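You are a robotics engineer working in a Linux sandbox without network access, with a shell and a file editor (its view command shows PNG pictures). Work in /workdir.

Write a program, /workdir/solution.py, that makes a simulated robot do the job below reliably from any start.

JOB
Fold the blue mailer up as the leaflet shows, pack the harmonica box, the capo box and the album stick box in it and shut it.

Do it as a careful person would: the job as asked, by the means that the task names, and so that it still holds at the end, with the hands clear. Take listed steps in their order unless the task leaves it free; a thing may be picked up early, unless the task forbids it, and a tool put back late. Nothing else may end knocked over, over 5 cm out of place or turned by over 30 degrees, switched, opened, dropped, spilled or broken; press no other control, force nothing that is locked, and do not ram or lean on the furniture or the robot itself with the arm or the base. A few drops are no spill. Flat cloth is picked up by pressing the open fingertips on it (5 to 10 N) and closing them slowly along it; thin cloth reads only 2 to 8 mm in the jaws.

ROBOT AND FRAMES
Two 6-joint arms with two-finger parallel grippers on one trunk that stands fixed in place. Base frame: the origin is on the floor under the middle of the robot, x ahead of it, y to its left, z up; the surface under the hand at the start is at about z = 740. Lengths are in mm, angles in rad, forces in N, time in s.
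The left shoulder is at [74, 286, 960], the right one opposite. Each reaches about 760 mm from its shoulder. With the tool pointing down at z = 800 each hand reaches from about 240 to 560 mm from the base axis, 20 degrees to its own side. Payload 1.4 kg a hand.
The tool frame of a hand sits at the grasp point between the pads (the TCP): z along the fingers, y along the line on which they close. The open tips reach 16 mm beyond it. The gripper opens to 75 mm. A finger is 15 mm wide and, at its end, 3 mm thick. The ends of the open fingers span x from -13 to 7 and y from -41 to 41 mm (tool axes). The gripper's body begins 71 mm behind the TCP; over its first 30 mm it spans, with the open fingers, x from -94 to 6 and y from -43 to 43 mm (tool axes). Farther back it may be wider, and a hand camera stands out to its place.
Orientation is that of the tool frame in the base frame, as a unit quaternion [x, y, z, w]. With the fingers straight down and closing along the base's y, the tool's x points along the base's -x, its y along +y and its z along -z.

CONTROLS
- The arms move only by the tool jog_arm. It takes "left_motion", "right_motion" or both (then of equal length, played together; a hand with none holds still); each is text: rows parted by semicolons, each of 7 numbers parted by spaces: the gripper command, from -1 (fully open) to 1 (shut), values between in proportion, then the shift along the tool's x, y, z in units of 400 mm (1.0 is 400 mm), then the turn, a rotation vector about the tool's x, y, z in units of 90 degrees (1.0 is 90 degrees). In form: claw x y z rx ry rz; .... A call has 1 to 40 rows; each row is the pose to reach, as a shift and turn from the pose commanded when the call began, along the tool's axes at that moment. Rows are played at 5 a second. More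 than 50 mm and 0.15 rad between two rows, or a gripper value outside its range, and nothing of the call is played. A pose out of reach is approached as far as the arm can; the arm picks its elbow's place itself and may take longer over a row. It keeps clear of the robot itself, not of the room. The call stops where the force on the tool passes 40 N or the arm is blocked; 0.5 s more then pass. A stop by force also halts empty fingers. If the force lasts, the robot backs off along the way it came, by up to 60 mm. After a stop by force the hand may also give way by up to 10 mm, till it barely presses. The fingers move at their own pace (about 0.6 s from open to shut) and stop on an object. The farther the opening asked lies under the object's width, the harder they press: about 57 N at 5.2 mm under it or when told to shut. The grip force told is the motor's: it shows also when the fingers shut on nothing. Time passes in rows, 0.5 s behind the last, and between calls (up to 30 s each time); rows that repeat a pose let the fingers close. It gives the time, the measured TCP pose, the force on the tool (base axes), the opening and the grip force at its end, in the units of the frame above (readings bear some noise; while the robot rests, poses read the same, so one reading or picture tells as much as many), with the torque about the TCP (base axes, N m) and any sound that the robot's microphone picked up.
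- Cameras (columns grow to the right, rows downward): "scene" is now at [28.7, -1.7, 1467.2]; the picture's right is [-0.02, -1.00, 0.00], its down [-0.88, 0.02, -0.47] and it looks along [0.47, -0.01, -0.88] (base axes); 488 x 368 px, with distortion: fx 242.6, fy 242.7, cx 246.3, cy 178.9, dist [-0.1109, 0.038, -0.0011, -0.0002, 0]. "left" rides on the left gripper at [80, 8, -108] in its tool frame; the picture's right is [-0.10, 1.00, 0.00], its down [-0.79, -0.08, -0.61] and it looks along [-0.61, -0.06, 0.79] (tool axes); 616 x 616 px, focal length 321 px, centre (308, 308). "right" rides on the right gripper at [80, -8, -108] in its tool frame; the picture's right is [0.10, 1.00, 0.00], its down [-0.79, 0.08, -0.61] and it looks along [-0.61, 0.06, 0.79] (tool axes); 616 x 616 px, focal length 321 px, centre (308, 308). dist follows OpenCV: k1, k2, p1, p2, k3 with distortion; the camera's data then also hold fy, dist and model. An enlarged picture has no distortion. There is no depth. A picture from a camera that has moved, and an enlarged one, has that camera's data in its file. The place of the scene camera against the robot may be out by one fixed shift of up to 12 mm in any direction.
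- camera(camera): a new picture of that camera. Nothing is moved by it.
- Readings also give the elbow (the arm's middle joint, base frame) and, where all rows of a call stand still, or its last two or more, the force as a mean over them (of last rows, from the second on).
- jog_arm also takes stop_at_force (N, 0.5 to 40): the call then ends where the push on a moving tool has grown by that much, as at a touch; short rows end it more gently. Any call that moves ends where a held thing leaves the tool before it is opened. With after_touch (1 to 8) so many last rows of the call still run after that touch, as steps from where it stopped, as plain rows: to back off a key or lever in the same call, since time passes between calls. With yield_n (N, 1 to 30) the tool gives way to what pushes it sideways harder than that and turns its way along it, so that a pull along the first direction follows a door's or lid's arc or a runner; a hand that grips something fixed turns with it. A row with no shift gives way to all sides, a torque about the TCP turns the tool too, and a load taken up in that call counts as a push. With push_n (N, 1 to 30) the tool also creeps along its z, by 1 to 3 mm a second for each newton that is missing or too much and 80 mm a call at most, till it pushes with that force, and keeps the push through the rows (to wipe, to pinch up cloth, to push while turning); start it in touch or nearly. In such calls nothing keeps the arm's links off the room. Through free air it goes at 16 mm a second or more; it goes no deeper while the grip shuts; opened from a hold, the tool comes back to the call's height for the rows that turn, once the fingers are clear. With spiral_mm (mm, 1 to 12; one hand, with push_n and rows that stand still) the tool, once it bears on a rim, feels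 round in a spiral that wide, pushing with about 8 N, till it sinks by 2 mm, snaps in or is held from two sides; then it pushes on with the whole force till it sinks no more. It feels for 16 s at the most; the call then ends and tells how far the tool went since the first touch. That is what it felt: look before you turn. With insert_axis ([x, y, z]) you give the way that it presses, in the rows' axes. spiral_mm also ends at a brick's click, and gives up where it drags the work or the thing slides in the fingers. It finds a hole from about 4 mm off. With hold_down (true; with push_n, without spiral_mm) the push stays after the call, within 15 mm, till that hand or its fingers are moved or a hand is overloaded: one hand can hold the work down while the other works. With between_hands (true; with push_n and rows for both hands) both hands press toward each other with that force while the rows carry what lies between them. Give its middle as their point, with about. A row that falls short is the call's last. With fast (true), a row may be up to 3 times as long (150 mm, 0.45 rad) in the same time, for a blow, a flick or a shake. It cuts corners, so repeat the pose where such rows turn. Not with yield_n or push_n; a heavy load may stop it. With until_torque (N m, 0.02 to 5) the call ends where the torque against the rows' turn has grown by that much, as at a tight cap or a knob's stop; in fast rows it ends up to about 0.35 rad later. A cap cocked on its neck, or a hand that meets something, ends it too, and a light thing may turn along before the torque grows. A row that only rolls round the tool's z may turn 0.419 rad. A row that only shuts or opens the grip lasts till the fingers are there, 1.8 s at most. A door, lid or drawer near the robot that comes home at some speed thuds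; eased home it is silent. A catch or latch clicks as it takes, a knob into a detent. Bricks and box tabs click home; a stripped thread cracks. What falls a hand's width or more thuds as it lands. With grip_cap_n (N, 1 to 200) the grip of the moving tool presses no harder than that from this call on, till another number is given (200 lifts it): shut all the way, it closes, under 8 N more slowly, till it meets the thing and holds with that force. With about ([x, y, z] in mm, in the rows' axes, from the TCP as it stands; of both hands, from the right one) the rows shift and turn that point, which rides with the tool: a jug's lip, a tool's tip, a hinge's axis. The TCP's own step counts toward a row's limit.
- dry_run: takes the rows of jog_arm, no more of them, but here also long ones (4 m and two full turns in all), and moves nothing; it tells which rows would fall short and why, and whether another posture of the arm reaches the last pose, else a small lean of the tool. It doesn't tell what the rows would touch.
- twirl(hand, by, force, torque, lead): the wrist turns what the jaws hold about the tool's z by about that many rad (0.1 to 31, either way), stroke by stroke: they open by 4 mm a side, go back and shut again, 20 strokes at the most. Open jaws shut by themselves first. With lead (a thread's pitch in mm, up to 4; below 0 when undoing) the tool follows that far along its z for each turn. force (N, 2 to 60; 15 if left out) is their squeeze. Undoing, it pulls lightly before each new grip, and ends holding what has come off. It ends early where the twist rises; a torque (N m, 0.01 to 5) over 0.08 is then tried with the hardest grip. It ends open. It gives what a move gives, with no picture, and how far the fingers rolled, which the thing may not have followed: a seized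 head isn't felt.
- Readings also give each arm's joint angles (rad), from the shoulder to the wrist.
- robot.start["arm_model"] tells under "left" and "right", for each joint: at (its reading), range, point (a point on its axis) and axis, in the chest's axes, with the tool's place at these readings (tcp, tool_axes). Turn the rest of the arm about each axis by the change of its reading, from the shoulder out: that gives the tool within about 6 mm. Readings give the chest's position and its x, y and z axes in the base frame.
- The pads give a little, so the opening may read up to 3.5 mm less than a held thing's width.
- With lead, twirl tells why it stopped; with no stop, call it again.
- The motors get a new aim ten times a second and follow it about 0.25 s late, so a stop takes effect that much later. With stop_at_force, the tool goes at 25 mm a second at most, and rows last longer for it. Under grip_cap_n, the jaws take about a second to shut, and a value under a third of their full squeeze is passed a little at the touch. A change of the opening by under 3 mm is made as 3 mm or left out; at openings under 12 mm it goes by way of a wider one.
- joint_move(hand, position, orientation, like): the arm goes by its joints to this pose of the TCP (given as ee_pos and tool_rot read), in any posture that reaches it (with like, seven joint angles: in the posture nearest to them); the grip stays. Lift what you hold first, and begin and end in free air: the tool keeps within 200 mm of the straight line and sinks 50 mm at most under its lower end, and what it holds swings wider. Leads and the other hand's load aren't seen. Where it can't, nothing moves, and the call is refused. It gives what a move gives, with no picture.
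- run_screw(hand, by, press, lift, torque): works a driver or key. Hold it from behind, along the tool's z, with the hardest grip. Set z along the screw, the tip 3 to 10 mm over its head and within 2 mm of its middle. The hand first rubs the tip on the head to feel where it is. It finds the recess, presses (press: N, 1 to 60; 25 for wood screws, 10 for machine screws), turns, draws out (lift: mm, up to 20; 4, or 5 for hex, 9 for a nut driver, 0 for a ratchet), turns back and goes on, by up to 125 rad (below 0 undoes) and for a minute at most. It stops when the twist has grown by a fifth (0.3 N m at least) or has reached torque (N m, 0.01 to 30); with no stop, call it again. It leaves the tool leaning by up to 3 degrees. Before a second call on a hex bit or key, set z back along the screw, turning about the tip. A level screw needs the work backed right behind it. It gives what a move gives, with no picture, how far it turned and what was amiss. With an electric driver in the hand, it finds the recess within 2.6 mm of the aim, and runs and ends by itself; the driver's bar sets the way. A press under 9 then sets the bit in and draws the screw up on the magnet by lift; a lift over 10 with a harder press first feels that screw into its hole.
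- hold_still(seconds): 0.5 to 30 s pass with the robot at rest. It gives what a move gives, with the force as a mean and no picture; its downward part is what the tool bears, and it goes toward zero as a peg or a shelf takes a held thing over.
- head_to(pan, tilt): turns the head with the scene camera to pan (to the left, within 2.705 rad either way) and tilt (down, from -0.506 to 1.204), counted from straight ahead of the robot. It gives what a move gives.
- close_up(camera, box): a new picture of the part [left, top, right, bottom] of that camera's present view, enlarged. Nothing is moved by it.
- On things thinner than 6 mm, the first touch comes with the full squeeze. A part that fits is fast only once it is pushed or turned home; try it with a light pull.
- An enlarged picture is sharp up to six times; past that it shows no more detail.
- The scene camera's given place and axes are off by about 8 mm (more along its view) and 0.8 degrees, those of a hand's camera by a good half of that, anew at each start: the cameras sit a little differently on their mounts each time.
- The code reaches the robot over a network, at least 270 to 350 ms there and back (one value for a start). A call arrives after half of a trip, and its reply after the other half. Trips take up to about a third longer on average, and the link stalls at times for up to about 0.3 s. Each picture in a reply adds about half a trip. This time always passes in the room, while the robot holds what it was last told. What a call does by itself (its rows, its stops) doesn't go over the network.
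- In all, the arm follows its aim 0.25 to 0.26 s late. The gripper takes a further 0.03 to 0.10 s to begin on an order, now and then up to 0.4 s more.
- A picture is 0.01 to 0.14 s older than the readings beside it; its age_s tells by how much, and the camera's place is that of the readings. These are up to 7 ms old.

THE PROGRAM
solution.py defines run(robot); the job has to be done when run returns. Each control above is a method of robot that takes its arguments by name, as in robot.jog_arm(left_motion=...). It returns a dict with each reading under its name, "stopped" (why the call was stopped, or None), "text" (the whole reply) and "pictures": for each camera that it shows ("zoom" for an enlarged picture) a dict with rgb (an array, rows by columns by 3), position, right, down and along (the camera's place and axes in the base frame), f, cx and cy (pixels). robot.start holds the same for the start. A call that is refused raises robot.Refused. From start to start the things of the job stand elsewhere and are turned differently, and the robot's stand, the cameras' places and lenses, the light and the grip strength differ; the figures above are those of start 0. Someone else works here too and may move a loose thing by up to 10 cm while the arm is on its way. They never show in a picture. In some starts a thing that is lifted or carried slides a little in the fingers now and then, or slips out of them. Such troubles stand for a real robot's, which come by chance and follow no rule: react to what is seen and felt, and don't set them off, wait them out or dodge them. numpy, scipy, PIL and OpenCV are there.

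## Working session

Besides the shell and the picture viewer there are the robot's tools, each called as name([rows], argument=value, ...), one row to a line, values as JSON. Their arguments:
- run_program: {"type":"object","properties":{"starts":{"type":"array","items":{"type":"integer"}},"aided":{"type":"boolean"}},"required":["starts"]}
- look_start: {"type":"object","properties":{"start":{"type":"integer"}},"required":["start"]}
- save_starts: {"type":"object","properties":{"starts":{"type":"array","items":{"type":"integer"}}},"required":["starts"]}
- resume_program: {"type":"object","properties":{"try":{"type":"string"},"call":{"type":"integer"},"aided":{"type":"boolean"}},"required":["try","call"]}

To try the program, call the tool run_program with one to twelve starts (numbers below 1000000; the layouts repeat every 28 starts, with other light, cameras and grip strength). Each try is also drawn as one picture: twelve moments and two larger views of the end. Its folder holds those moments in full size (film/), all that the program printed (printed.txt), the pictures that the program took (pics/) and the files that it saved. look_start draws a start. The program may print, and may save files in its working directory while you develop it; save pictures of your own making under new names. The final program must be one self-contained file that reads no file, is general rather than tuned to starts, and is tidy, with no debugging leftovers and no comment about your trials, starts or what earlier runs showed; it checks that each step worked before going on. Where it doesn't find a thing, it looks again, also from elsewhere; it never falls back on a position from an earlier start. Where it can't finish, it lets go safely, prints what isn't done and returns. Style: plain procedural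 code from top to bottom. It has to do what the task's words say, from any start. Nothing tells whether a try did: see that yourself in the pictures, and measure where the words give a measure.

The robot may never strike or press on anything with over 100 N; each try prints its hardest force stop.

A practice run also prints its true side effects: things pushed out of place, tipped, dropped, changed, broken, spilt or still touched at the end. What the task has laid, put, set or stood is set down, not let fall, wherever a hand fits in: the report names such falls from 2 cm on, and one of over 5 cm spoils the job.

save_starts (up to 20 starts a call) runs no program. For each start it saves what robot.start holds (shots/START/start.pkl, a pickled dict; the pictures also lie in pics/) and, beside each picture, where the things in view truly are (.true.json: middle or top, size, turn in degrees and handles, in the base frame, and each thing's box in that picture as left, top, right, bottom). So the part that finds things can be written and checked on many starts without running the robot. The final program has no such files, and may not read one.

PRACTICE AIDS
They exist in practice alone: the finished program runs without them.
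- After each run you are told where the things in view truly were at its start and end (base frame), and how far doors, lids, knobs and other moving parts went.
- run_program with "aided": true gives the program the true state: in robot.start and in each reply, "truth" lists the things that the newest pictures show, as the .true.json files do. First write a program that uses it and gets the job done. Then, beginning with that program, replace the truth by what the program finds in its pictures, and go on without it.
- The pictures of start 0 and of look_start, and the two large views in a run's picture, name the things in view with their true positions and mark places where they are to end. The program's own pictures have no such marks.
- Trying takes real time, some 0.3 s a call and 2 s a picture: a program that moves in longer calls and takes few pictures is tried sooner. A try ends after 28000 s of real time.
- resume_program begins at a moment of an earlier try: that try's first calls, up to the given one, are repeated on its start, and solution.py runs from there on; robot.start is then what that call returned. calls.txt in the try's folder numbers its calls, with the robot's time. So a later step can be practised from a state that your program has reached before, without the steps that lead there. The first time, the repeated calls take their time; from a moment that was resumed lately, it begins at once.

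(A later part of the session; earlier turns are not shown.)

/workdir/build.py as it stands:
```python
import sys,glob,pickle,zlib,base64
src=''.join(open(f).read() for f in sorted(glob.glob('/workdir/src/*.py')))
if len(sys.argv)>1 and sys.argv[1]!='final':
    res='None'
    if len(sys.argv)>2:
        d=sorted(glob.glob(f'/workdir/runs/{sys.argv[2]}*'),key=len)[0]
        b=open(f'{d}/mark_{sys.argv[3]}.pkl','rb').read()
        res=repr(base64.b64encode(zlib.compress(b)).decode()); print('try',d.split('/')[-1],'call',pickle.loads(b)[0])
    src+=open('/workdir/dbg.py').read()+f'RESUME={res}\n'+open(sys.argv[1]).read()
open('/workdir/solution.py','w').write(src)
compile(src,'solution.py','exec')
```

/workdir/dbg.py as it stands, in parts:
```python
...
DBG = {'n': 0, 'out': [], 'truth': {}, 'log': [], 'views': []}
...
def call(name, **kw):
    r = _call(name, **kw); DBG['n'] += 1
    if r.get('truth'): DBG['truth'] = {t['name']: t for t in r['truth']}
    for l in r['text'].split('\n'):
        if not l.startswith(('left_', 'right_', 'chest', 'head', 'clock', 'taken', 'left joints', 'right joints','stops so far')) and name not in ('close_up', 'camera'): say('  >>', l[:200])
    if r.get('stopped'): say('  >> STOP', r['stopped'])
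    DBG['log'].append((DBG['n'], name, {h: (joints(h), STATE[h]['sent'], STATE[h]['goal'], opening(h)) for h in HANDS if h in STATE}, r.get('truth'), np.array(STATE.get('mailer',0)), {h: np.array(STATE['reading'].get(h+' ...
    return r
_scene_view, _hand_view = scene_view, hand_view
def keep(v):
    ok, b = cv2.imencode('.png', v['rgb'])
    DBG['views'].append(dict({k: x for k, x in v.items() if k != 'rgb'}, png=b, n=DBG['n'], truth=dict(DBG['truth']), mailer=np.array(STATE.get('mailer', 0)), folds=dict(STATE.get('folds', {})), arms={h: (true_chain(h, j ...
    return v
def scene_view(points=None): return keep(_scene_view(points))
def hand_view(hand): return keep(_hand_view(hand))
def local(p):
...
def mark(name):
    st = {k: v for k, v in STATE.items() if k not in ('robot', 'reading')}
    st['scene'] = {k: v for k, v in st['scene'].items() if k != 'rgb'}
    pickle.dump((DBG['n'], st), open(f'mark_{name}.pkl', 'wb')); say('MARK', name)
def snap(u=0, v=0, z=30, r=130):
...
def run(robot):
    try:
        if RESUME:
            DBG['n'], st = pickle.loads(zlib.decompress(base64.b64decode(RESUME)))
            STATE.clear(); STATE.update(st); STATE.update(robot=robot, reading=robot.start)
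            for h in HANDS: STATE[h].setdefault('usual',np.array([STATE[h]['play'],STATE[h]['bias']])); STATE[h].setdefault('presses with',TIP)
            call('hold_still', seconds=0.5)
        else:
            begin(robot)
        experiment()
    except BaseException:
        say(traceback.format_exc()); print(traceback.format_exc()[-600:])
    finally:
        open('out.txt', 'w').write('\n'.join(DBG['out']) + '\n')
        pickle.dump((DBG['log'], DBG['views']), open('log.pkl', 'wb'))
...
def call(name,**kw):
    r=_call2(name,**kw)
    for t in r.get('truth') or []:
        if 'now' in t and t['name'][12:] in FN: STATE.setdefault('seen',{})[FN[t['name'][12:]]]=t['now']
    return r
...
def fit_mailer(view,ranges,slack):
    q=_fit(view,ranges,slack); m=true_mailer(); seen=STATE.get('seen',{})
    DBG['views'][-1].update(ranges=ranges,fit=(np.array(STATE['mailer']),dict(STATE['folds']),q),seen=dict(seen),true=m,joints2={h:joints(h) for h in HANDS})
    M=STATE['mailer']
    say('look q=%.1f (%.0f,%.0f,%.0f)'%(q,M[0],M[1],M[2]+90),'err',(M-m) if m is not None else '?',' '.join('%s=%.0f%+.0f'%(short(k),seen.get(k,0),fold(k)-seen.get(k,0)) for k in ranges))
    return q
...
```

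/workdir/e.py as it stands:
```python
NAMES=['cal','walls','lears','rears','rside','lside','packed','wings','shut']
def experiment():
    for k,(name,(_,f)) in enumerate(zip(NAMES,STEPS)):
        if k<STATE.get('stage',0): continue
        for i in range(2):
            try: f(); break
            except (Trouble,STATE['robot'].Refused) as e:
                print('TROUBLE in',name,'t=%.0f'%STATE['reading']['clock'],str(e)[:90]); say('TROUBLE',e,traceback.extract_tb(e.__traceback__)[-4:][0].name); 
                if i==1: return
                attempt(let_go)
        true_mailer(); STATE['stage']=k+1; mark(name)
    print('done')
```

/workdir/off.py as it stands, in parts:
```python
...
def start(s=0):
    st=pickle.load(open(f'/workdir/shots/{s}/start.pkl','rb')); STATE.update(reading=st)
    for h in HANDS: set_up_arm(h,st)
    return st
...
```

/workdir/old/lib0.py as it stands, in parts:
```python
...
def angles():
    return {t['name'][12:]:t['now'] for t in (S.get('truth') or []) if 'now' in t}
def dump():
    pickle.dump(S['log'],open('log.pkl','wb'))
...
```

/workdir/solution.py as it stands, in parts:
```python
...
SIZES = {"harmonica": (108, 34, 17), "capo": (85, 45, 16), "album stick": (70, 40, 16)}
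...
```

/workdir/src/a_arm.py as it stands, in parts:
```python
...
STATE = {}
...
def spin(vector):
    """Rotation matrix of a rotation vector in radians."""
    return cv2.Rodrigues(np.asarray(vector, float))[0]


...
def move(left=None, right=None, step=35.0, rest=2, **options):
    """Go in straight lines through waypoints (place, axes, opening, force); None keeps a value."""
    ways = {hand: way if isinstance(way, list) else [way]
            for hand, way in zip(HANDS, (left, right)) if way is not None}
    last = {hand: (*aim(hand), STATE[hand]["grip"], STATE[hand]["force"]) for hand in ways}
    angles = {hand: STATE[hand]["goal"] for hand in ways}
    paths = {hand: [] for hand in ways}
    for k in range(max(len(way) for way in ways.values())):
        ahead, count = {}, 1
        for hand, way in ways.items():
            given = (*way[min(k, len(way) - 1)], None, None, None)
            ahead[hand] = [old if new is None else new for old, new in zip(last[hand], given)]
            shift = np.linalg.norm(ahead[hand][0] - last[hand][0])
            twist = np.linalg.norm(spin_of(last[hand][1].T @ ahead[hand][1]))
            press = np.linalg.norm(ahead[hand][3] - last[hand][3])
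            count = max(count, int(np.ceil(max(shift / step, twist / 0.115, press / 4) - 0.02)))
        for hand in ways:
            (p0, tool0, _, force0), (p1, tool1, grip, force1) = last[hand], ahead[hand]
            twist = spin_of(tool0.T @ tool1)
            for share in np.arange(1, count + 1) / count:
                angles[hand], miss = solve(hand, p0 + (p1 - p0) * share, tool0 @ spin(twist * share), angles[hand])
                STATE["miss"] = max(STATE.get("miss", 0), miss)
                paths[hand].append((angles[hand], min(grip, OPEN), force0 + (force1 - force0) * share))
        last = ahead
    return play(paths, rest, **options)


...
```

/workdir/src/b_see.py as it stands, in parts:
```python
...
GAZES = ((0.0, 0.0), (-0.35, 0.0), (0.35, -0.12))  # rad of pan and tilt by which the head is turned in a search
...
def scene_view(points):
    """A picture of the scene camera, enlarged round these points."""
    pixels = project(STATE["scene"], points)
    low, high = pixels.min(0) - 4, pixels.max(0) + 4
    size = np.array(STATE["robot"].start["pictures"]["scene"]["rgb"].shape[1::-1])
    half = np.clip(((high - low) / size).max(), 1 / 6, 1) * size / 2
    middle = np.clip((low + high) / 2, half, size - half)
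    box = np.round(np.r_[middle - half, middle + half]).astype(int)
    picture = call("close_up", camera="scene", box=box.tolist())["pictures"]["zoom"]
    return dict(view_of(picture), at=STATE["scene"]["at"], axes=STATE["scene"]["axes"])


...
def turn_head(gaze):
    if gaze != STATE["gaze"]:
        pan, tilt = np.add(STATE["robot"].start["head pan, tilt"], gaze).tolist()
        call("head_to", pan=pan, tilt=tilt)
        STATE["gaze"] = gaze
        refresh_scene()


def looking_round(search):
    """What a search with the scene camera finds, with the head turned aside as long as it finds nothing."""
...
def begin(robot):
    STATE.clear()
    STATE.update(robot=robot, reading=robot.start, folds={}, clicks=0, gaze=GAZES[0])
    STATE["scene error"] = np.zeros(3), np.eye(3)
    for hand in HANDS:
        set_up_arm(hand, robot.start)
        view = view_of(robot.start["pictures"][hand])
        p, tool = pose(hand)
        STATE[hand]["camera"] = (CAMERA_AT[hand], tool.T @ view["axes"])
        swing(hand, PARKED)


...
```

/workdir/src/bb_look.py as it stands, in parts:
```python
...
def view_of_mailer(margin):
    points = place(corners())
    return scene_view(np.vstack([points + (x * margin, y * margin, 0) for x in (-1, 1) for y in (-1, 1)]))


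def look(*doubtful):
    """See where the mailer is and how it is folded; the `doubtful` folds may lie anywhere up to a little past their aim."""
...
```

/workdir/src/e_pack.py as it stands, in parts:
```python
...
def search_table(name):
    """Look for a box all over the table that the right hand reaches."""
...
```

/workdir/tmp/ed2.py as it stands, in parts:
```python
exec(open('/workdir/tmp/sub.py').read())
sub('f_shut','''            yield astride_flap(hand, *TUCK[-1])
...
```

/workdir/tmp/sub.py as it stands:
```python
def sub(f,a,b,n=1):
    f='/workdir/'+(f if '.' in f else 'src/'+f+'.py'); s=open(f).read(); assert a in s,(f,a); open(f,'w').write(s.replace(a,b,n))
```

```bash
cd /workdir && cat src/c_hands.py src/cc_plan.py
```

```text
# ---------------------------------------------------------------- hand work on the mailer

CREEP = 1.12  # how much farther sliding fingertips go than the card under them


def other(hand):
    return HANDS[hand == "left"]


def at(point, lean, grip=0.0, finger=0, force=(0, 0, 0), mirror=1):
    """A waypoint with a fingertip at a point of the mailer's frame.

    `lean` is (camera, tilt, pitch): the azimuth of the hand's camera side, the fingers' tilt from
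    straight down toward a quarter turn left of it, and their pitch away from it.  `finger` is 0 for
    the middle between the tips, else +1 for the finger that a positive tilt lowers or -1 for the other.
    """
    camera, tilt, pitch = lean
    flip = np.array([mirror, 1, 1])
    x = heading(flip * [cos(camera), sin(camera), 0])
    tool = np.column_stack([x, np.cross(-UP, x), -UP]) @ turn([1, 0, 0], mirror * tilt) @ turn([0, 1, 0], -pitch)
    tip = TIP + [0, mirror * finger * (grip / 2 + 1), 0]
    return place(flip * point) - tool @ tip, tool, grip, heading(flip * force)


def raised(waypoint, height):
    return waypoint[0] + height * UP, waypoint[1], waypoint[2], np.zeros(3)


def angles_for(hand, waypoint):
    q, miss = solve(hand, *waypoint[:2])
    if miss > 8:
        raise Trouble(f"a place is out of the {hand} hand's reach")
    return q, waypoint[2]


def card_cloud():
    """Points all over the mailer's panels, in the room."""
    points = []
    for name in PANELS:
        rim = np.linspace(FACES[name][0], np.roll(FACES[name][0], -1, 0), 14).reshape(-1, 3)
        points.append(folded(name, np.linspace(rim, rim.mean(0), 5).reshape(-1, 3), STATE["folds"]))
    return place(np.vstack(points))


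def detours(hand, ends):
    """Joint angles higher up, drawn in or farther out to the side than one of these, the nearest first."""
    foot, poses = STATE[hand]["point"][0], []
    steps = [(up, back, aside) for up in (0, 60, 120, 180) for back in (0, 60, 120) for aside in (0, 15, 30)]
    for up, back, aside in sorted(steps, key=lambda step: np.dot(step, [1, 1.1, 4]))[1:]:
        for p, tool, _, _ in (true_chain(hand, q) for q in ends):
            swing_out = turn(UP, -SIDE_OF[hand] * aside)
            poses.append((foot + swing_out @ (p - foot - back * unit((p - foot) * [1, 1, 0])) + up * UP, swing_out @ tool))
    p, tool = map(np.array, zip(*poses))
    return rough_angles(hand, p, tool)[0][room_of_arm(hand, p, tool, OPEN, 0) > 0]


def way_round(hand, goal, grip):
    """Joint angles by which the arm has to go to keep off the mailer and the other arm; None if the direct way is free."""
    start, grip = STATE[hand]["goal"], max(grip, opening(hand))
    card, (others, sizes) = cKDTree(card_cloud()), arm_balls(other(hand), STATE[other(hand)]["goal"], opening(other(hand)))

    def gaps(q):
        centres, radii = arm_balls(hand, q, grip)
        return (card.query(centres)[0] - radii).min(), (cdist(centres, others) - radii[:, None] - sizes).min()

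    def spare(*stops):
        legs = [np.linspace(a, b, 3 + int(np.abs(b - a).max() / 0.07)) for a, b in zip(stops, stops[1:])]
        return min((gaps(q) - needed).min() for q in np.vstack(legs))

    needed = np.min([gaps(start), gaps(goal), (22, 10)], axis=0) - 4
    best = spare(start, goal) + 2, None
    for q in detours(hand, (goal, start)) if best[0] < 2 else ():
        best = max(best, (spare(start, q, goal), q), key=lambda entry: entry[0])
        if best[0] > 0:
            break
    return best[1]


def travel_clear(goals, rest):
    for hand, (q, grip) in goals.items():
        stop = way_round(hand, q, grip)
        if stop is not None:
            travel(**{hand: (stop, grip)}, rest=1)
    travel(**goals, rest=rest)


def go_to(**waypoints):
    travel_clear({hand: angles_for(hand, waypoint) for hand, waypoint in waypoints.items()}, 0)


def rise(*hands, height=90):
    """Take the pressure off and go straight up."""
    move(**{hand: [raised((*aim(hand), None), 0), raised((*aim(hand), None), height)] for hand in hands}, rest=0)


def park(*hands):
    away = {hand: (PARKED, 0.0) for hand in hands
            if hand != STATE.get("holder") and np.abs(STATE[hand]["goal"] - PARKED).max() > 0.05}
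    if away:
        travel_clear(away, 2)


def bear_down(newtons, height=90, **waypoints):
    """Come down from above and press the fingertips on these places."""
    go_to(**{hand: raised(w, height) for hand, w in waypoints.items()})
    for above, within in ((20, 4), (8, 1.5)):
        move(**{hand: raised(w, above) for hand, w in waypoints.items()})
        settle(*waypoints, within=within)
    for force in (newtons, 0.7 * newtons):
        if move(**{hand: [raised(w, 0), (*w[:3], -force * UP)] for hand, w in waypoints.items()}):
            return


def tip_height(p, tool, grip):
    """How far the lowest corner of the fingertips is above the table."""
    return min((p + tool @ [x, s * (grip / 2 + 2), TIP[2]])[2] for x in (-5, 7) for s in (-1, 1)) - TABLE


def feel_table(hand, waypoint, height=0.0):
    """Touch the table, or a surface this high above it, under a waypoint and correct the arm's height by it."""
    down = height - tip_height(*waypoint[:3])
    move(**{hand: raised(waypoint, down + 14)}, step=25)
    settle(hand, within=2.5)
    move(**{hand: [raised(waypoint, down), (None, None, None, -6 * UP)]}, step=5, rest=3)
    STATE[hand]["errors"][8] -= np.clip(tip_height(*pose(hand), opening(hand)) - height + 0.5, -9, 9)
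    move(**{hand: raised(waypoint, down + 7)}, rest=0)


def reaching(hand, spot):
    """A waypoint with the shut fingers on a spot of the room, leaning outward as far as the reach needs."""
    away = (spot - STATE[hand]["point"][0]) * [1, 1, 0]
    across = np.cross(UP, unit(away))
    tool = turn(across, -np.interp(np.linalg.norm(away), [400, 540, 600], [0, 28, 44])) @ axes(-UP, across)
    return spot - tool @ TIP, tool, 0.0, np.zeros(3)


def along_slide(goal, what, beyond=CREEP):
    """What a function gives at each stage of a slide of the mailer to a new pose."""
    start = np.array(STATE["mailer"])
    stages = []
    for share in np.linspace(0, beyond, 2 + int(max(np.abs(goal - start) * [1, 1, 3]) / 20)):
        STATE["mailer"] = start + (goal - start) * share
        stages.append(what())
    STATE["mailer"] = start
    return stages


def slide(goal, **holds):
    """Press the hands on the mailer, each as its function gives, and slide it to a new pose."""
    ways = {hand: along_slide(goal, hold) for hand, hold in holds.items()}
    bear_down(10, **{hand: way[0] for hand, way in ways.items()})
    for hand, way in ways.items():
        steps = np.diff([p + tool @ TIP for p, tool, _, _ in way], axis=0)
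        ways[hand] = [(*w[:3], 10 * (0.45 * step / max(np.linalg.norm(step), 3) - UP)) for w, step in zip(way[1:], steps)]
    follow(6, True, **{hand: way + way[-1:] for hand, way in ways.items()})
    STATE["mailer"] = np.array(goal)
    rise(*ways)


def slide_flat(goal, spots):
    """Slide the flat blank toward a pose, as far as the hands can, by the two of these spots that they reach best."""
    for goal in np.linspace(goal, STATE["mailer"], 5)[:-1]:
        track = np.array(along_slide(goal, lambda: place(spots)))
        cost = {}
        for hand in HANDS:
            reach = np.linalg.norm((track - STATE[hand]["point"][0])[..., :2], axis=2)
            p, tool = map(np.array, zip(*(reaching(hand, spot)[:2] for spot in track.reshape(-1, 3))))
            spare = room_of_arm(hand, p, tool, 0, -35).reshape(reach.shape)
            cost[hand] = (np.maximum(reach - 470, 0) + 4 * np.maximum(290 - reach, 0) + 4 * np.maximum(290 - track[..., 0], 0)
                          + 20 * np.maximum(8 - spare, 0)).max(0)
        apart = (track[:, :, None, 1] - track[:, None, :, 1]).min(0)
        total = cost["left"][:, None] + cost["right"] + 4 * np.maximum(150 - apart, 0) + 0.3 * np.maximum(300 - apart, 0)
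        if total.min() < 350:
            break
    left, right = np.unravel_index(total.argmin(), total.shape)
    slide(goal, left=lambda: reaching("left", place(spots[left])), right=lambda: reaching("right", place(spots[right])))


def arc(wall, along, radius, angle):
    """A point that swings with a wall of the floor: `along` its crease, `radius` out and `angle` up."""
    _, crease, out, _ = PANELS[wall]
    out = np.array([*out, 0.0])
    return np.array([*crease, CARD / 2]) + along * np.abs(np.cross(UP, out)) + radius * (out * cos(angle) + UP * sin(angle))


def swung(waypoint, wall, angle):
    """A waypoint carried round a wall's crease as if the hand were fixed to the wall."""
    _, crease, out, _ = PANELS[wall]
    pivot, step = place([*crease, CARD / 2]), turn(heading([out[1], -out[0], 0]), angle)
    return pivot + step @ (waypoint[0] - pivot), step @ waypoint[1], waypoint[2], step @ waypoint[3]


def pinch(hand, newtons):
    """Shut the jaws on a panel that lies between them."""
    move(**{hand: (None, None, 8.0)})
    move(**{hand: (None, None, 0.0)}, rest=5, grip_cap_n=newtons)
    return 0.7 < opening(hand) < 7


def carry(hand, goal):
    """Move the mailer to a new pose by the panel that this hand grips."""
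    p, tool = aim(hand)
    p, tool = (p - place([0, 0, 0])) @ turn(UP, STATE["mailer"][2]), turn(UP, -STATE["mailer"][2]) @ tool
    move(**{hand: (None, None, None, np.zeros(3))}, rest=0)
    move(**{hand: along_slide(goal, lambda: (place(p), heading(tool.T).T), 1.0)[1:]}, step=15)
    settle(hand, within=2)
    STATE["mailer"] = np.array(goal)


# ---------------------------------------------------------------- choosing where the mailer stands

POSES = np.array(np.meshgrid(np.arange(280, 481, 10.0), np.arange(20, 351, 15.0), np.arange(-130, -44, 5.0))).reshape(3, -1).T
BULGES = np.array([(93, 0, -126, 22), *((x, y, -78, 20) for x in (-86, -45, -4) for y in (-38, 0, 38) if y or x != -45)])


def carried(poses, points):
    """Points of the room that go with the mailer to each of these poses, and the turns that take them there."""
    turns = Rotation.from_rotvec(np.radians(poses[:, 2:] - STATE["mailer"][2]) * UP).as_matrix()
    origins = np.column_stack([poses[:, :2], np.full(len(poses), TABLE)])
    return (np.atleast_2d(points) - place([0, 0, 0])) @ turns.transpose(0, 2, 1) + origins[:, None], turns


def distance_to(things, points):
    """How far points of the room are from the "low" or the "tall" things on the table, seen from above."""
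    return map_coordinates(STATE[things], np.moveaxis((points[..., :2] - CORNER) / GRAIN, -1, 0), order=1, mode="nearest")


def hand_balls(hand, p, tool, grip):
    """For arrays of tool poses, the mm of reach to spare and balls that cover the hand; the last three are its wrist's motor."""
    q, reach = rough_angles(hand, p, tool)
    shape = np.vstack([[(1, s * grip / 2, 12, 4) for s in (-1, 1)], BULGES, [(*WRIST, 36)] * 3])
    centres = p[:, None] + shape[:, :3] @ tool.transpose(0, 2, 1)
    azimuth, pitch = SIDE_OF[hand] * q[:, 0], q[:, 1:4].sum(1)
    outward = np.column_stack([-np.cos(pitch) * np.cos(azimuth), -np.cos(pitch) * np.sin(azimuth), np.sin(pitch)])
    centres[:, -2:] += outward[:, None] * [[34], [68]]
    return reach, centres, shape[:, 3]


def room_of_arm(hand, p, tool, grip, push, things=False):
    """For arrays of tool poses, how many mm the arm keeps from its limits and the robot.

    With `things` it also has to keep off other things, and low fingertips have to be over the table.
    """
    reach, balls, radii = hand_balls(hand, p, tool, grip)
    gaps = [np.hypot(np.maximum(balls[..., 0] - PLATE_FRONT + 0.6 * push, 0), np.maximum(balls[..., 2] - PLATE_TOP + 2 * push, 0)) - 22]
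    if things:
        tips = balls[:, :2]
        reach = np.minimum(reach, np.maximum(tips[..., 0] - STATE["edge"] - 13, 10 * (tips[..., 2] - TABLE - 14)).min(1))
        gaps += [np.maximum(distance_to("low", balls) - 5, balls[..., 2] - TABLE - 32),
                 distance_to("tall", balls) - 10 + 0.2 * (balls[..., 2] - TABLE)]
    return np.minimum(reach, (np.min(gaps, axis=0) - radii).min(1))


def off_lid(poses, centres, radii):
    """For each pose of the mailer, how many mm balls in the room keep from its upright lid and wings."""
    origins = np.column_stack([poses[:, :2], np.full(len(poses), TABLE)])
    u, v, z = np.moveaxis((centres - origins[:, None]) @ Rotation.from_rotvec(np.radians(poses[:, 2:]) * UP).as_matrix(), 2, 0)
    gaps = [np.linalg.norm([np.maximum(np.abs(u) - half, 0), v - 59, np.maximum(z - top, 0)], axis=0) for half, top in ((90, 253), (155, 170))]
    return (np.minimum(*gaps) - radii).min(1)


def reach_to_spare(poses, **ways):
    """For each pose of the mailer, how many mm these waypoints keep from the arms' limits, the robot and other things."""
    spares = []
    for hand, way in ways.items():
        for p, tool, grip, force in way:
            moved, turns = carried(poses, p)
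            spares.append(room_of_arm(hand, moved[:, 0], turns @ tool, grip, force[2], True))
    return np.min(spares, axis=0)


def room_to_spare(poses):
    """For each pose, how many mm the mailer keeps from other things and its floor from the table's edge."""
    points = np.vstack([folded(name, np.linspace(FACES[name][0], np.roll(FACES[name][0], -1, 0), 3).reshape(-1, 3), STATE["folds"])
                        for name in PANELS])
    moved = carried(poses, place(points))[0]
    others = np.where(points[:, 2] < 40, distance_to("low", moved), distance_to("tall", moved)).min(1)
    return np.minimum(others, carried(poses, place(FACES["floor"][0]))[0][..., 0].min(1) - STATE["edge"]) - 10


def choose_pose(needs, liked=None):
    """A pose near the liked or present one that has a free way to it and leaves most to spare for all these needs."""
    now = STATE["mailer"]
    poses = np.vstack([now, POSES])
    spares = np.min([need(poses) for need in (room_to_spare, *needs)], axis=0)
    cost = 25 * np.maximum(8 - spares, 0) + np.linalg.norm((poses - (now if liked is None else liked)) * [1, 1, 3], axis=1)
    cost[0] -= (40 + 25 * max(8 - spares[0], 0)) * (spares[0] > 0)
    least = min(room_to_spare(poses[:1])[0] - 1, 0)
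    best = next(k for k in np.argsort(cost) if room_to_spare(np.linspace(now, poses[k], 8)).min() > least)
    return poses[best], spares[best]
```

```bash
cd /workdir && python3 - <<'E'
exec(open('/workdir/tmp/sub.py').read())
sub('a_arm','''                angles[hand], miss = solve(hand, p0 + (p1 - p0) * share, tool0 @ spin(twist * share), angles[hand])
                STATE["miss"] = max(STATE.get("miss", 0), miss)
''','''                angles[hand] = solve(hand, p0 + (p1 - p0) * share, tool0 @ spin(twist * share), angles[hand])[0]
''')
sub('dbg.py','''def scene_view(points=None): return keep(_scene_view(points))
''','''def scene_view(points): return keep(_scene_view(points))
_solve = solve
def solve(hand, p, tool, q=None, margin=0.04):
    r = _solve(hand, p, tool, q, margin)
    if q is not None: STATE['miss'] = max(STATE.get('miss', 0), r[1])
    return r
''')
sub('dbg.py','''            call('hold_still', seconds=0.5)
''','''            STATE.setdefault('gaze',GAZES[0])
            if not isinstance(STATE['behind'],dict): STATE['behind']=dict(STATE['scene'],blue=STATE['behind'])
            call('hold_still', seconds=0.5)
''')
sub('dbg.py','''    pickle.dump((DBG['n'], st), open(f'mark''','''    st['behind'] = {k: v for k, v in st['behind'].items() if k != 'rgb'}
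    pickle.dump((DBG['n'], st), open(f'mark''')
sub('b_see','''        pan, tilt = np.add(STATE["robot"].start["head pan, tilt"], gaze).tolist()
        call("head_to", pan=pan, tilt=tilt)
''','''        pan, tilt = np.add(STATE["head"], gaze).tolist()
        call("head_to", pan=pan, tilt=tilt)
''')
sub('b_see','''    STATE.update(robot=robot, reading=robot.start, folds={}, clicks=0, gaze=GAZES[0])
''','''    STATE.update(robot=robot, reading=robot.start, folds={}, clicks=0, head=robot.start["head pan, tilt"], gaze=GAZES[0])
''')
sub('b_see','''    size = np.array(STATE["robot"].start["pictures"]["scene"]["rgb"].shape[1::-1])
''','''    size = STATE["scene size"]
''')
sub('b_see','''    STATE["scene error"] = np.zeros(3), np.eye(3)
''','''    STATE["scene error"] = np.zeros(3), np.eye(3)
    STATE["scene size"] = np.array(robot.start["pictures"]["scene"]["rgb"].shape[1::-1])
''')
sub('dbg.py','''            STATE.setdefault('gaze',GAZES[0])
''','''            STATE.setdefault('gaze',GAZES[0]); STATE.setdefault('scene size',STATE.get('scene_size'))
''')
E
cat > e3.py <<'E'
def experiment():
    print(looking_round(calibrate_scene)); look(); m=STATE['mailer'].copy(); print(m, STATE['scene']['at'])
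    for g in (GAZES[1],GAZES[0],GAZES[2],GAZES[0]):
        turn_head(g); STATE['mailer']=m.copy()
        q=fit_mailer(view_of_mailer(35),{},12)
        b=[search_table(n) for n in SIZES]
        print(g,'q %.1f'%q,STATE['mailer']-m,[x and x['middle'][:2].round() for x in b])
E
python3 build.py e3.py
```

```text
(no output)
```

run_program(starts=[5,13], aided=true)

```text
start 5: the program ran to its end; ended at 24 s after 29 calls; force stops 0; side effects: none; picture: runs/071_start5/film.png
truly, at the start (base frame, mm): blue mailer middle [313.0, 104.0, 741.0], turned -122.0 degrees; harmonica box middle [246.0, -402.0, 756.0], turned 124.0 degrees; blue mailer inside top [316.0, 102.0, 743.0], turned -122.0 degrees; capo box middle [306.0, -362.0, 756.0], turned 124.0 degrees; album stick box middle [366.0, -322.0, 756.0], turned 124.0 degrees; blue mailer right outer wall middle [239.0, -15.0, 741.0], turned to -0.0 degrees (shut 90.0, open 0.0); order board middle [306.0, -362.0, 744.0], turned 124.0 degrees; blue mailer right wall top middle [218.0, -49.0, 741.0], turned to 0.0 degrees (shut 90.0, open 0.0); blue mailer right back ear middle [326.0, -53.0, 741.0], turned to 0.0 degrees (shut 90.0, open 0.0); blue mailer right front ear middle [166.0, 46.0, 741.0], turned to -0.0 degrees (shut 90.0, open 0.0); blue mailer right inner wall middle [197.0, -83.0, 741.0], turned to 0.0 degrees (shut 90.0, open 0.0); blue mailer back wall middle [394.0, 53.0, 741.0], turned to -0.0 degrees (shut 90.0, open 0.0); blue mailer front wall middle [232.0, 154.0, 741.0], turned to 0.0 degrees (shut 90.0, open 0.0); blue mailer right lid wing middle [411.0, -97.0, 741.0], turned to 0.0 degrees (shut 90.0, open 0.0); blue mailer lid middle [474.0, 4.0,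 741.0], turned to -0.0 degrees (shut 90.0, open 0.0); blue mailer left back ear middle [459.0, 162.0, 741.0], turned to 0.0 degrees (shut 90.0, open 0.0)
truly, at the end (base frame, mm): blue mailer middle [313.0, 104.0, 741.0], turned -122.0 degrees; harmonica box middle [246.0, -402.0, 756.0], turned 124.0 degrees; blue mailer inside top [316.0, 102.0, 743.0], turned -122.0 degrees; capo box middle [306.0, -362.0, 756.0], turned 124.0 degrees; album stick box middle [366.0, -322.0, 756.0], turned 124.0 degrees; order board middle [306.0, -362.0, 744.0], turned 124.0 degrees; purple mini plug middle [442.0, 557.0, 754.0], turned 90.0 degrees; red mini plug middle [442.0, 589.0, 754.0], turned 90.0 degrees; blue mailer left front ear middle [299.0, 261.0, 741.0], turned to -0.0 degrees (shut 90.0, open 0.0); blue mailer left inner wall middle [428.0, 290.0, 741.0], turned to 0.0 degrees (shut 90.0, open 0.0); blue mailer left wall top middle [408.0, 257.0, 741.0], turned to 0.0 degrees (shut 90.0, open 0.0); blue mailer left outer wall middle [387.0, 223.0, 741.0], turned to -0.0 degrees (shut 90.0, open 0.0); purple mini lead middle [595.0, 557.0, 751.0]; red mini lead middle [595.0, 589.0, 751.0]; left lead board middle [595.0, 605.0, 744.0], turned -90.0 degrees; red kids t-shirt middle [652.0, -468.0, 784.0], its own corners (two of the hem, then the upper outer ends) [[646.0, -408.0, 750.0], [660.0, -469.0, 746.0], [549.0, -511.0, 745.0], [734.0, -421.0, 745.0]], the middle of its top edge [622.0, -513.0, 749.0], 16% lying open
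truly, parts that move: blue mailer right outer wall turns from 90 (shut) to 0 (open) degrees: -0 at the start, -0 to -0 on the way, -0 at the end; blue mailer right wall top turns from 90 (shut) to 0 (open) degrees: 0 at the start, 0 to 0 on the way, 0 at the end; blue mailer right back ear turns from 90 (shut) to 0 (open) degrees: 0 at the start, 0 to 0 on the way, 0 at the end; blue mailer right front ear turns from 90 (shut) to 0 (open) degrees: -0 at the start, -0 to -0 on the way, -0 at the end; blue mailer right inner wall turns from 90 (shut) to 0 (open) degrees: 0 at the start, 0 to 0 on the way, 0 at the end; blue mailer back wall turns from 90 (shut) to 0 (open) degrees: -0 at the start, -0 to -0 on the way, -0 at the end; blue mailer front wall turns from 90 (shut) to 0 (open) degrees: 0 at the start, 0 to 0 on the way, 0 at the end; blue mailer right lid wing turns from 90 (shut) to 0 (open) degrees: 0 at the start, 0 to 0 on the way, 0 at the end
True
[ 320.2  103.9 -122.3] [  16.9  -36.7 1454. ]
(-0.35, 0.0) q 0.1 [ 5.1  0.3 -0. ] [array([ 253., -400.]), array([ 315., -362.]), array([ 375., -323.])]
(0.0, 0.0) q 0.1 [ 0.  -0.1 -0. ] [array([ 249., -400.]), array([ 310., -361.]), array([ 370., -322.])]
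(0.35, -0.12) q 0.0 [-5.9 -0.7  0.1] [array([ 245., -400.]), array([ 306., -361.]), array([ 365., -321.])]
(0.0, 0.0) q 0.1 [-0.2 -0.  -0. ] [array([ 249., -400.]), array([ 311., -361.]), array([ 370., -322.])]

start 13: the program ran to its end; ended at 23 s after 29 calls; force stops 0; side effects: none; picture: runs/071_start13/film.png
truly, at the start (base frame, mm): blue mailer middle [314.0, 256.0, 741.0], turned -85.0 degrees; harmonica box middle [358.0, -136.0, 756.0], turned -68.0 degrees; blue mailer inside top [318.0, 256.0, 743.0], turned -85.0 degrees; capo box middle [292.0, -163.0, 756.0], turned -68.0 degrees; album stick box middle [225.0, -190.0, 756.0], turned -68.0 degrees; blue mailer right outer wall middle [325.0, 116.0, 741.0], turned to -0.0 degrees (shut 90.0, open 0.0); blue mailer right back ear middle [418.0, 138.0, 741.0], turned to 0.0 degrees (shut 90.0, open 0.0); blue mailer back wall middle [409.0, 264.0, 741.0], turned to -0.0 degrees (shut 90.0, open 0.0); blue mailer right wall top middle [329.0, 77.0, 741.0], turned to 0.0 degrees (shut 90.0, open 0.0); blue mailer right front ear middle [230.0, 122.0, 741.0], turned to -0.0 degrees (shut 90.0, open 0.0); blue mailer front wall middle [219.0, 248.0, 741.0], turned to 0.0 degrees (shut 90.0, open 0.0); blue mailer right inner wall middle [332.0, 38.0, 741.0], turned to 0.0 degrees (shut 90.0, open 0.0); blue mailer right lid wing middle [512.0, 153.0, 741.0], turned to 0.0 degrees (shut 90.0, open 0.0); order board middle [292.0, -163.0, 744.0], turned -68.0 degrees; blue mailer lid middle [503.0, 272.0, 741.0], turned to -0.0 degrees (shut 90.0, open 0.0); blue mailer left back ear middle [397.0, 390.0, 741.0], turned to 0.0 degrees (shut 90.0, open 0.0)
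truly, at the end (base frame, mm): blue mailer middle [314.0, 256.0, 741.0], turned -85.0 degrees; harmonica box middle [358.0, -136.0, 756.0], turned -68.0 degrees; blue mailer inside top [318.0, 256.0, 743.0], turned -85.0 degrees; capo box middle [292.0, -163.0, 756.0], turned -68.0 degrees; album stick box middle [225.0, -190.0, 756.0], turned -68.0 degrees; blue mailer left inner wall middle [295.0, 474.0, 741.0], turned to 0.0 degrees (shut 90.0, open 0.0); blue mailer left wall top middle [299.0, 435.0, 741.0], turned to 0.0 degrees (shut 90.0, open 0.0); blue mailer left outer wall middle [302.0, 395.0, 741.0], turned to -0.0 degrees (shut 90.0, open 0.0); blue mailer left front ear middle [209.0, 374.0, 741.0], turned to -0.0 degrees (shut 90.0, open 0.0); blue mailer left back ear middle [397.0, 390.0, 741.0], turned to 0.0 degrees (shut 90.0, open 0.0); blue mailer left lid wing middle [492.0, 391.0, 741.0], turned to 0.0 degrees (shut 90.0, open 0.0); blue mailer front wall middle [219.0, 248.0, 741.0], turned to 0.0 degrees (shut 90.0, open 0.0); blue mailer back wall middle [409.0, 264.0, 741.0], turned to -0.0 degrees (shut 90.0, open 0.0); green mini plug middle [442.0, 771.0, 754.0], turned 90.0 degrees; blue mailer lid middle [503.0, 272.0, 741.0], turned to -0.0 degrees (shut 90.0, open 0.0); order board middle [292.0, -163.0, 744.0], turned -68.0 degrees
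truly, parts that move: blue mailer right outer wall turns from 90 (shut) to 0 (open) degrees: -0 at the start, -0 to -0 on the way, -0 at the end; blue mailer right back ear turns from 90 (shut) to 0 (open) degrees: 0 at the start, 0 to 0 on the way, 0 at the end; blue mailer back wall turns from 90 (shut) to 0 (open) degrees: -0 at the start, -0 to -0 on the way, -0 at the end; blue mailer right wall top turns from 90 (shut) to 0 (open) degrees: 0 at the start, 0 to 0 on the way, 0 at the end; blue mailer right front ear turns from 90 (shut) to 0 (open) degrees: -0 at the start, -0 to -0 on the way, -0 at the end; blue mailer front wall turns from 90 (shut) to 0 (open) degrees: 0 at the start, 0 to 0 on the way, 0 at the end; blue mailer right inner wall turns from 90 (shut) to 0 (open) degrees: 0 at the start, 0 to 0 on the way, 0 at the end; blue mailer right lid wing turns from 90 (shut) to 0 (open) degrees: 0 at the start, 0 to 0 on the way, 0 at the end
True
[315.7 263.9 -86.2] [  21.4   13.8 1453. ]
(-0.35, 0.0) q 0.0 [ 0.8  4.5 -0. ] [array([ 357., -125.]), array([ 291., -151.]), array([ 222., -178.])]
(0.0, 0.0) q 0.0 [-0.1 -0.1  0. ] [array([ 355., -129.]), array([ 290., -155.]), array([ 222., -182.])]
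(0.35, -0.12) q 0.0 [-1.1 -3.2  0.1] [array([ 355., -131.]), array([ 289., -158.]), array([ 222., -184.])]
(0.0, 0.0) q 0.0 [-0.  0.  0.] [array([ 356., -129.]), array([ 290., -155.]), array([ 222., -182.])]
```

```bash
cd /workdir && python3 build.py e.py
```

```text
(no output)
```

run_program(starts=[43,44,45,46,47,48,49,50,51,52,54,55], aided=true)

```text
start 43: the program ran to its end; ended at 2005 s after 909 calls; force stops 0; side effects: none; picture: runs/072_start43/film.png
truly, at the start (base frame, mm): blue mailer middle [299.0, 204.0, 741.0], turned -80.0 degrees; harmonica box middle [284.0, -252.0, 756.0], turned 90.0 degrees; blue mailer inside top [303.0, 204.0, 743.0], turned -80.0 degrees; capo box middle [356.0, -251.0, 756.0], turned 90.0 degrees; album stick box middle [428.0, -251.0, 756.0], turned 90.0 degrees; blue mailer right outer wall middle [325.0, 66.0, 741.0], turned to -0.0 degrees (shut 90.0, open 0.0); blue mailer right wall top middle [332.0, 27.0, 741.0], turned to 0.0 degrees (shut 90.0, open 0.0); blue mailer right inner wall middle [339.0, -12.0, 741.0], turned to 0.0 degrees (shut 90.0, open 0.0); blue mailer right front ear middle [229.0, 62.0, 741.0], turned to -0.0 degrees (shut 90.0, open 0.0); blue mailer right back ear middle [415.0, 96.0, 741.0], turned to 0.0 degrees (shut 90.0, open 0.0); order board middle [356.0, -251.0, 744.0], turned 90.0 degrees; blue mailer front wall middle [206.0, 186.0, 741.0], turned to 0.0 degrees (shut 90.0, open 0.0); blue mailer back wall middle [393.0, 221.0, 741.0], turned to -0.0 degrees (shut 90.0, open 0.0); blue mailer right lid wing middle [507.0, 120.0, 741.0], turned to 0.0 degrees (shut 90.0, open 0.0); blue mailer lid middle [486.0, 238.0, 741.0], turned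 to -0.0 degrees (shut 90.0, open 0.0); blue mailer left outer wall middle [274.0, 341.0, 741.0], turned to -0.0 degrees (shut 90.0, open 0.0)
truly, at the end (base frame, mm): blue mailer middle [373.0, 262.0, 741.0], turned -79.0 degrees; harmonica box middle [408.0, 266.0, 751.0], turned -80.0 degrees; capo box middle [351.0, 297.0, 751.0], turned -79.0 degrees; album stick box middle [369.0, 218.0, 751.0], turned -80.0 degrees; blue mailer left wall top middle [354.0, 361.0, 815.0], turned to 90.3 degrees (shut 90.0, open 0.0); blue mailer left front ear middle [322.0, 355.0, 777.0], turned to 89.5 degrees (shut 90.0, open 0.0); blue mailer left outer wall middle [354.0, 364.0, 778.0], turned to 89.6 degrees (shut 90.0, open 0.0); blue mailer left lid wing middle [358.0, 352.0, 785.0], turned to 92.8 degrees (shut 90.0, open 0.0); blue mailer left inner wall middle [355.0, 357.0, 779.0], turned to 89.2 degrees (shut 90.0, open 0.0); blue mailer lid middle [373.0, 262.0, 812.0], turned to 91.3 degrees (shut 90.0, open 0.0); purple mini plug middle [442.0, 657.0, 754.0], turned 90.0 degrees; blue mailer front wall middle [315.0, 251.0, 778.0], turned to 89.3 degrees (shut 90.0, open 0.0); blue mailer tuck flap middle [318.0, 252.0, 777.0], turned to 88.4 degrees (shut 90.0, open 0.0); red mini plug middle [442.0, 689.0, 754.0], turned 90.0 degrees; blue mailer back wall middle [430.0, 273.0, 778.0], turned to 91.0 degrees (shut 90.0, open 0.0); green mini plug middle [442.0, 721.0, 754.0], turned 90.0 degrees
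truly, parts that move: blue mailer right outer wall turns from 90 (shut) to 0 (open) degrees: -0 at the start, -0 to 90.4 on the way, 89.6 at the end; blue mailer right wall top turns from 90 (shut) to 0 (open) degrees: 0 at the start, -3.4 to 90 on the way, 88.4 at the end; blue mailer right inner wall turns from 90 (shut) to 0 (open) degrees: 0 at the start, 0 to 136.9 on the way, 91.1 at the end; blue mailer right front ear turns from 90 (shut) to 0 (open) degrees: -0 at the start, -7.8 to 149.9 on the way, 89.5 at the end; blue mailer right back ear turns from 90 (shut) to 0 (open) degrees: 0 at the start, -24.2 to 144.8 on the way, 89.5 at the end; blue mailer front wall turns from 90 (shut) to 0 (open) degrees: 0 at the start, 0 to 138.8 on the way, 89.3 at the end; blue mailer back wall turns from 90 (shut) to 0 (open) degrees: -0 at the start, -0.1 to 146.5 on the way, 91 at the end; blue mailer right lid wing turns from 90 (shut) to 0 (open) degrees: 0 at the start, 0 to 155.1 on the way, 92.1 at the end
done

start 44: the program ran to its end; ended at 1801 s after 804 calls; force stops 0; side effects: none; picture: runs/072_start44/film.png
truly, at the start (base frame, mm): blue mailer middle [350.0, 228.0, 741.0], turned -74.0 degrees; harmonica box middle [359.0, -256.0, 756.0], turned -161.0 degrees; blue mailer inside top [354.0, 229.0, 743.0], turned -74.0 degrees; capo box middle [336.0, -188.0, 756.0], turned -161.0 degrees; album stick box middle [313.0, -120.0, 756.0], turned -161.0 degrees; order board middle [336.0, -188.0, 744.0], turned -161.0 degrees; blue mailer front wall middle [258.0, 202.0, 741.0], turned to 0.0 degrees (shut 90.0, open 0.0); blue mailer back wall middle [442.0, 254.0, 741.0], turned to -0.0 degrees (shut 90.0, open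 0.0); blue mailer right outer wall middle [388.0, 93.0, 741.0], turned to -0.0 degrees (shut 90.0, open 0.0); blue mailer right front ear middle [294.0, 81.0, 741.0], turned to -0.0 degrees (shut 90.0, open 0.0); blue mailer left outer wall middle [312.0, 363.0, 741.0], turned to -0.0 degrees (shut 90.0, open 0.0); blue mailer left front ear middle [225.0, 324.0, 741.0], turned to -0.0 degrees (shut 90.0, open 0.0); blue mailer right back ear middle [475.0, 132.0, 741.0], turned to 0.0 degrees (shut 90.0, open 0.0); blue mailer right wall top middle [399.0, 55.0, 741.0], turned to 0.0 degrees (shut 90.0, open 0.0); blue mailer left back ear middle [406.0, 375.0, 741.0], turned to 0.0 degrees (shut 90.0, open 0.0); blue mailer right inner wall middle [409.0, 17.0, 741.0], turned to 0.0 degrees (shut 90.0, open 0.0)
truly, at the end (base frame, mm): blue mailer middle [401.0, 270.0, 741.0], turned -83.0 degrees; harmonica box middle [434.0, 263.0, 751.0], turned -83.0 degrees; blue mailer inside top [405.0, 270.0, 743.0], turned -83.0 degrees; capo box middle [383.0, 301.0, 751.0], turned -82.0 degrees; blue mailer left wall top middle [388.0, 369.0, 815.0], turned to 88.4 degrees (shut 90.0, open 0.0); blue mailer left front ear middle [356.0, 365.0, 777.0], turned to 89.5 degrees (shut 90.0, open 0.0); blue mailer left outer wall middle [388.0, 372.0, 778.0], turned to 89.6 degrees (shut 90.0, open 0.0); blue mailer left lid wing middle [391.0, 359.0, 785.0], turned to 93.8 degrees (shut 90.0, open 0.0); blue mailer left inner wall middle [389.0, 365.0, 779.0], turned to 91.0 degrees (shut 90.0, open 0.0); blue mailer lid middle [401.0, 270.0, 812.0], turned to 91.3 degrees (shut 90.0, open 0.0); blue mailer front wall middle [342.0, 262.0, 778.0], turned to 89.3 degrees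 (shut 90.0, open 0.0); blue mailer tuck flap middle [345.0, 262.0, 777.0], turned to 88.4 degrees (shut 90.0, open 0.0); blue mailer back wall middle [459.0, 277.0, 778.0], turned to 91.0 degrees (shut 90.0, open 0.0); purple mini plug middle [492.0, 707.0, 754.0], turned 90.0 degrees; blue mailer right wall top middle [414.0, 170.0, 815.0], turned to 87.8 degrees (shut 90.0, open 0.0); blue mailer right lid wing middle [414.0, 180.0, 785.0], turned to 93.8 degrees (shut 90.0, open 0.0)
truly, parts that move: blue mailer front wall turns from 90 (shut) to 0 (open) degrees: 0 at the start, 0 to 137.4 on the way, 89.3 at the end; blue mailer back wall turns from 90 (shut) to 0 (open) degrees: -0 at the start, -0 to 147.1 on the way, 91 at the end; blue mailer right outer wall turns from 90 (shut) to 0 (open) degrees: -0 at the start, -0.3 to 90.4 on the way, 89.6 at the end; blue mailer right front ear turns from 90 (shut) to 0 (open) degrees: -0 at the start, -5.1 to 148.2 on the way, 89.5 at the end; blue mailer left outer wall turns from 90 (shut) to 0 (open) degrees: -0 at the start, -0.5 to 90.4 on the way, 89.6 at the end; blue mailer left front ear turns from 90 (shut) to 0 (open) degrees: -0 at the start, -5.1 to 149.9 on the way, 89.5 at the end; blue mailer right back ear turns from 90 (shut) to 0 (open) degrees: 0 at the start, -26 to 141.8 on the way, 89.5 at the end; blue mailer right wall top turns from 90 (shut) to 0 (open) degrees: 0 at the start, -3 to 89.8 on the way, 87.8 at the end
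done

start 45: the program ran to its end; ended at 1773 s after 816 calls; force stops 1, the hardest at 40 N; side effects: none; picture: runs/072_start45/film.png
truly, at the start (base frame, mm): blue mailer middle [415.0, 83.0, 741.0], turned -72.0 degrees; harmonica box middle [358.0, -437.0, 756.0], turned 162.0 degrees; blue mailer inside top [418.0, 84.0, 743.0], turned -72.0 degrees; capo box middle [381.0, -369.0, 756.0], turned 162.0 degrees; album stick box middle [404.0, -301.0, 756.0], turned 162.0 degrees; blue mailer front wall middle [324.0, 54.0, 741.0], turned to 0.0 degrees (shut 90.0, open 0.0); blue mailer right front ear middle [363.0, -66.0, 741.0], turned to -0.0 degrees (shut 90.0, open 0.0); blue mailer left front ear middle [287.0, 175.0, 741.0], turned to -0.0 degrees (shut 90.0, open 0.0); blue mailer right outer wall middle [457.0, -51.0, 741.0], turned to -0.0 degrees (shut 90.0, open 0.0); blue mailer right wall top middle [469.0, -89.0, 741.0], turned to 0.0 degrees (shut 90.0, open 0.0); order board middle [381.0, -369.0, 744.0], turned 162.0 degrees; blue mailer left outer wall middle [372.0, 216.0, 741.0], turned to -0.0 degrees (shut 90.0, open 0.0); blue mailer right inner wall middle [481.0, -126.0, 741.0], turned to 0.0 degrees (shut 90.0, open 0.0); blue mailer back wall middle [506.0, 112.0, 741.0], turned to -0.0 degrees (shut 90.0, open 0.0); blue mailer left wall top middle [360.0, 254.0, 741.0], turned to 0.0 degrees (shut 90.0, open 0.0); blue mailer right back ear middle [543.0, -9.0, 741.0], turned to 0.0 degrees (shut 90.0, open 0.0)
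truly, at the end (base frame, mm): blue mailer middle [395.0, 267.0, 741.0], turned -84.0 degrees; harmonica box middle [431.0, 268.0, 751.0], turned -85.0 degrees; capo box middle [376.0, 306.0, 751.0], turned -84.0 degrees; album stick box middle [386.0, 225.0, 751.0], turned -84.0 degrees; blue mailer left wall top middle [385.0, 367.0, 815.0], turned to 88.8 degrees (shut 90.0, open 0.0); blue mailer left front ear middle [352.0, 364.0, 777.0], turned to 89.5 degrees (shut 90.0, open 0.0); blue mailer left outer wall middle [384.0, 370.0, 778.0], turned to 89.6 degrees (shut 90.0, open 0.0); blue mailer left lid wing middle [387.0, 358.0, 785.0], turned to 92.2 degrees (shut 90.0, open 0.0); blue mailer left inner wall middle [385.0, 363.0, 779.0], turned to 90.6 degrees (shut 90.0, open 0.0); order board middle [381.0, -369.0, 744.0], turned 162.0 degrees; blue mailer lid middle [395.0, 267.0, 812.0], turned to 91.3 degrees (shut 90.0, open 0.0); blue mailer front wall middle [335.0, 261.0, 778.0], turned to 89.3 degrees (shut 90.0, open 0.0); blue mailer tuck flap middle [338.0, 262.0, 777.0], turned to 88.4 degrees (shut 90.0, open 0.0); blue mailer back wall middle [453.0, 273.0, 778.0], turned to 91.0 degrees (shut 90.0, open 0.0); purple mini plug middle [542.0, 557.0, 754.0], turned 90.0 degrees; red mini plug middle [542.0, 589.0, 754.0], turned 90.0 degrees
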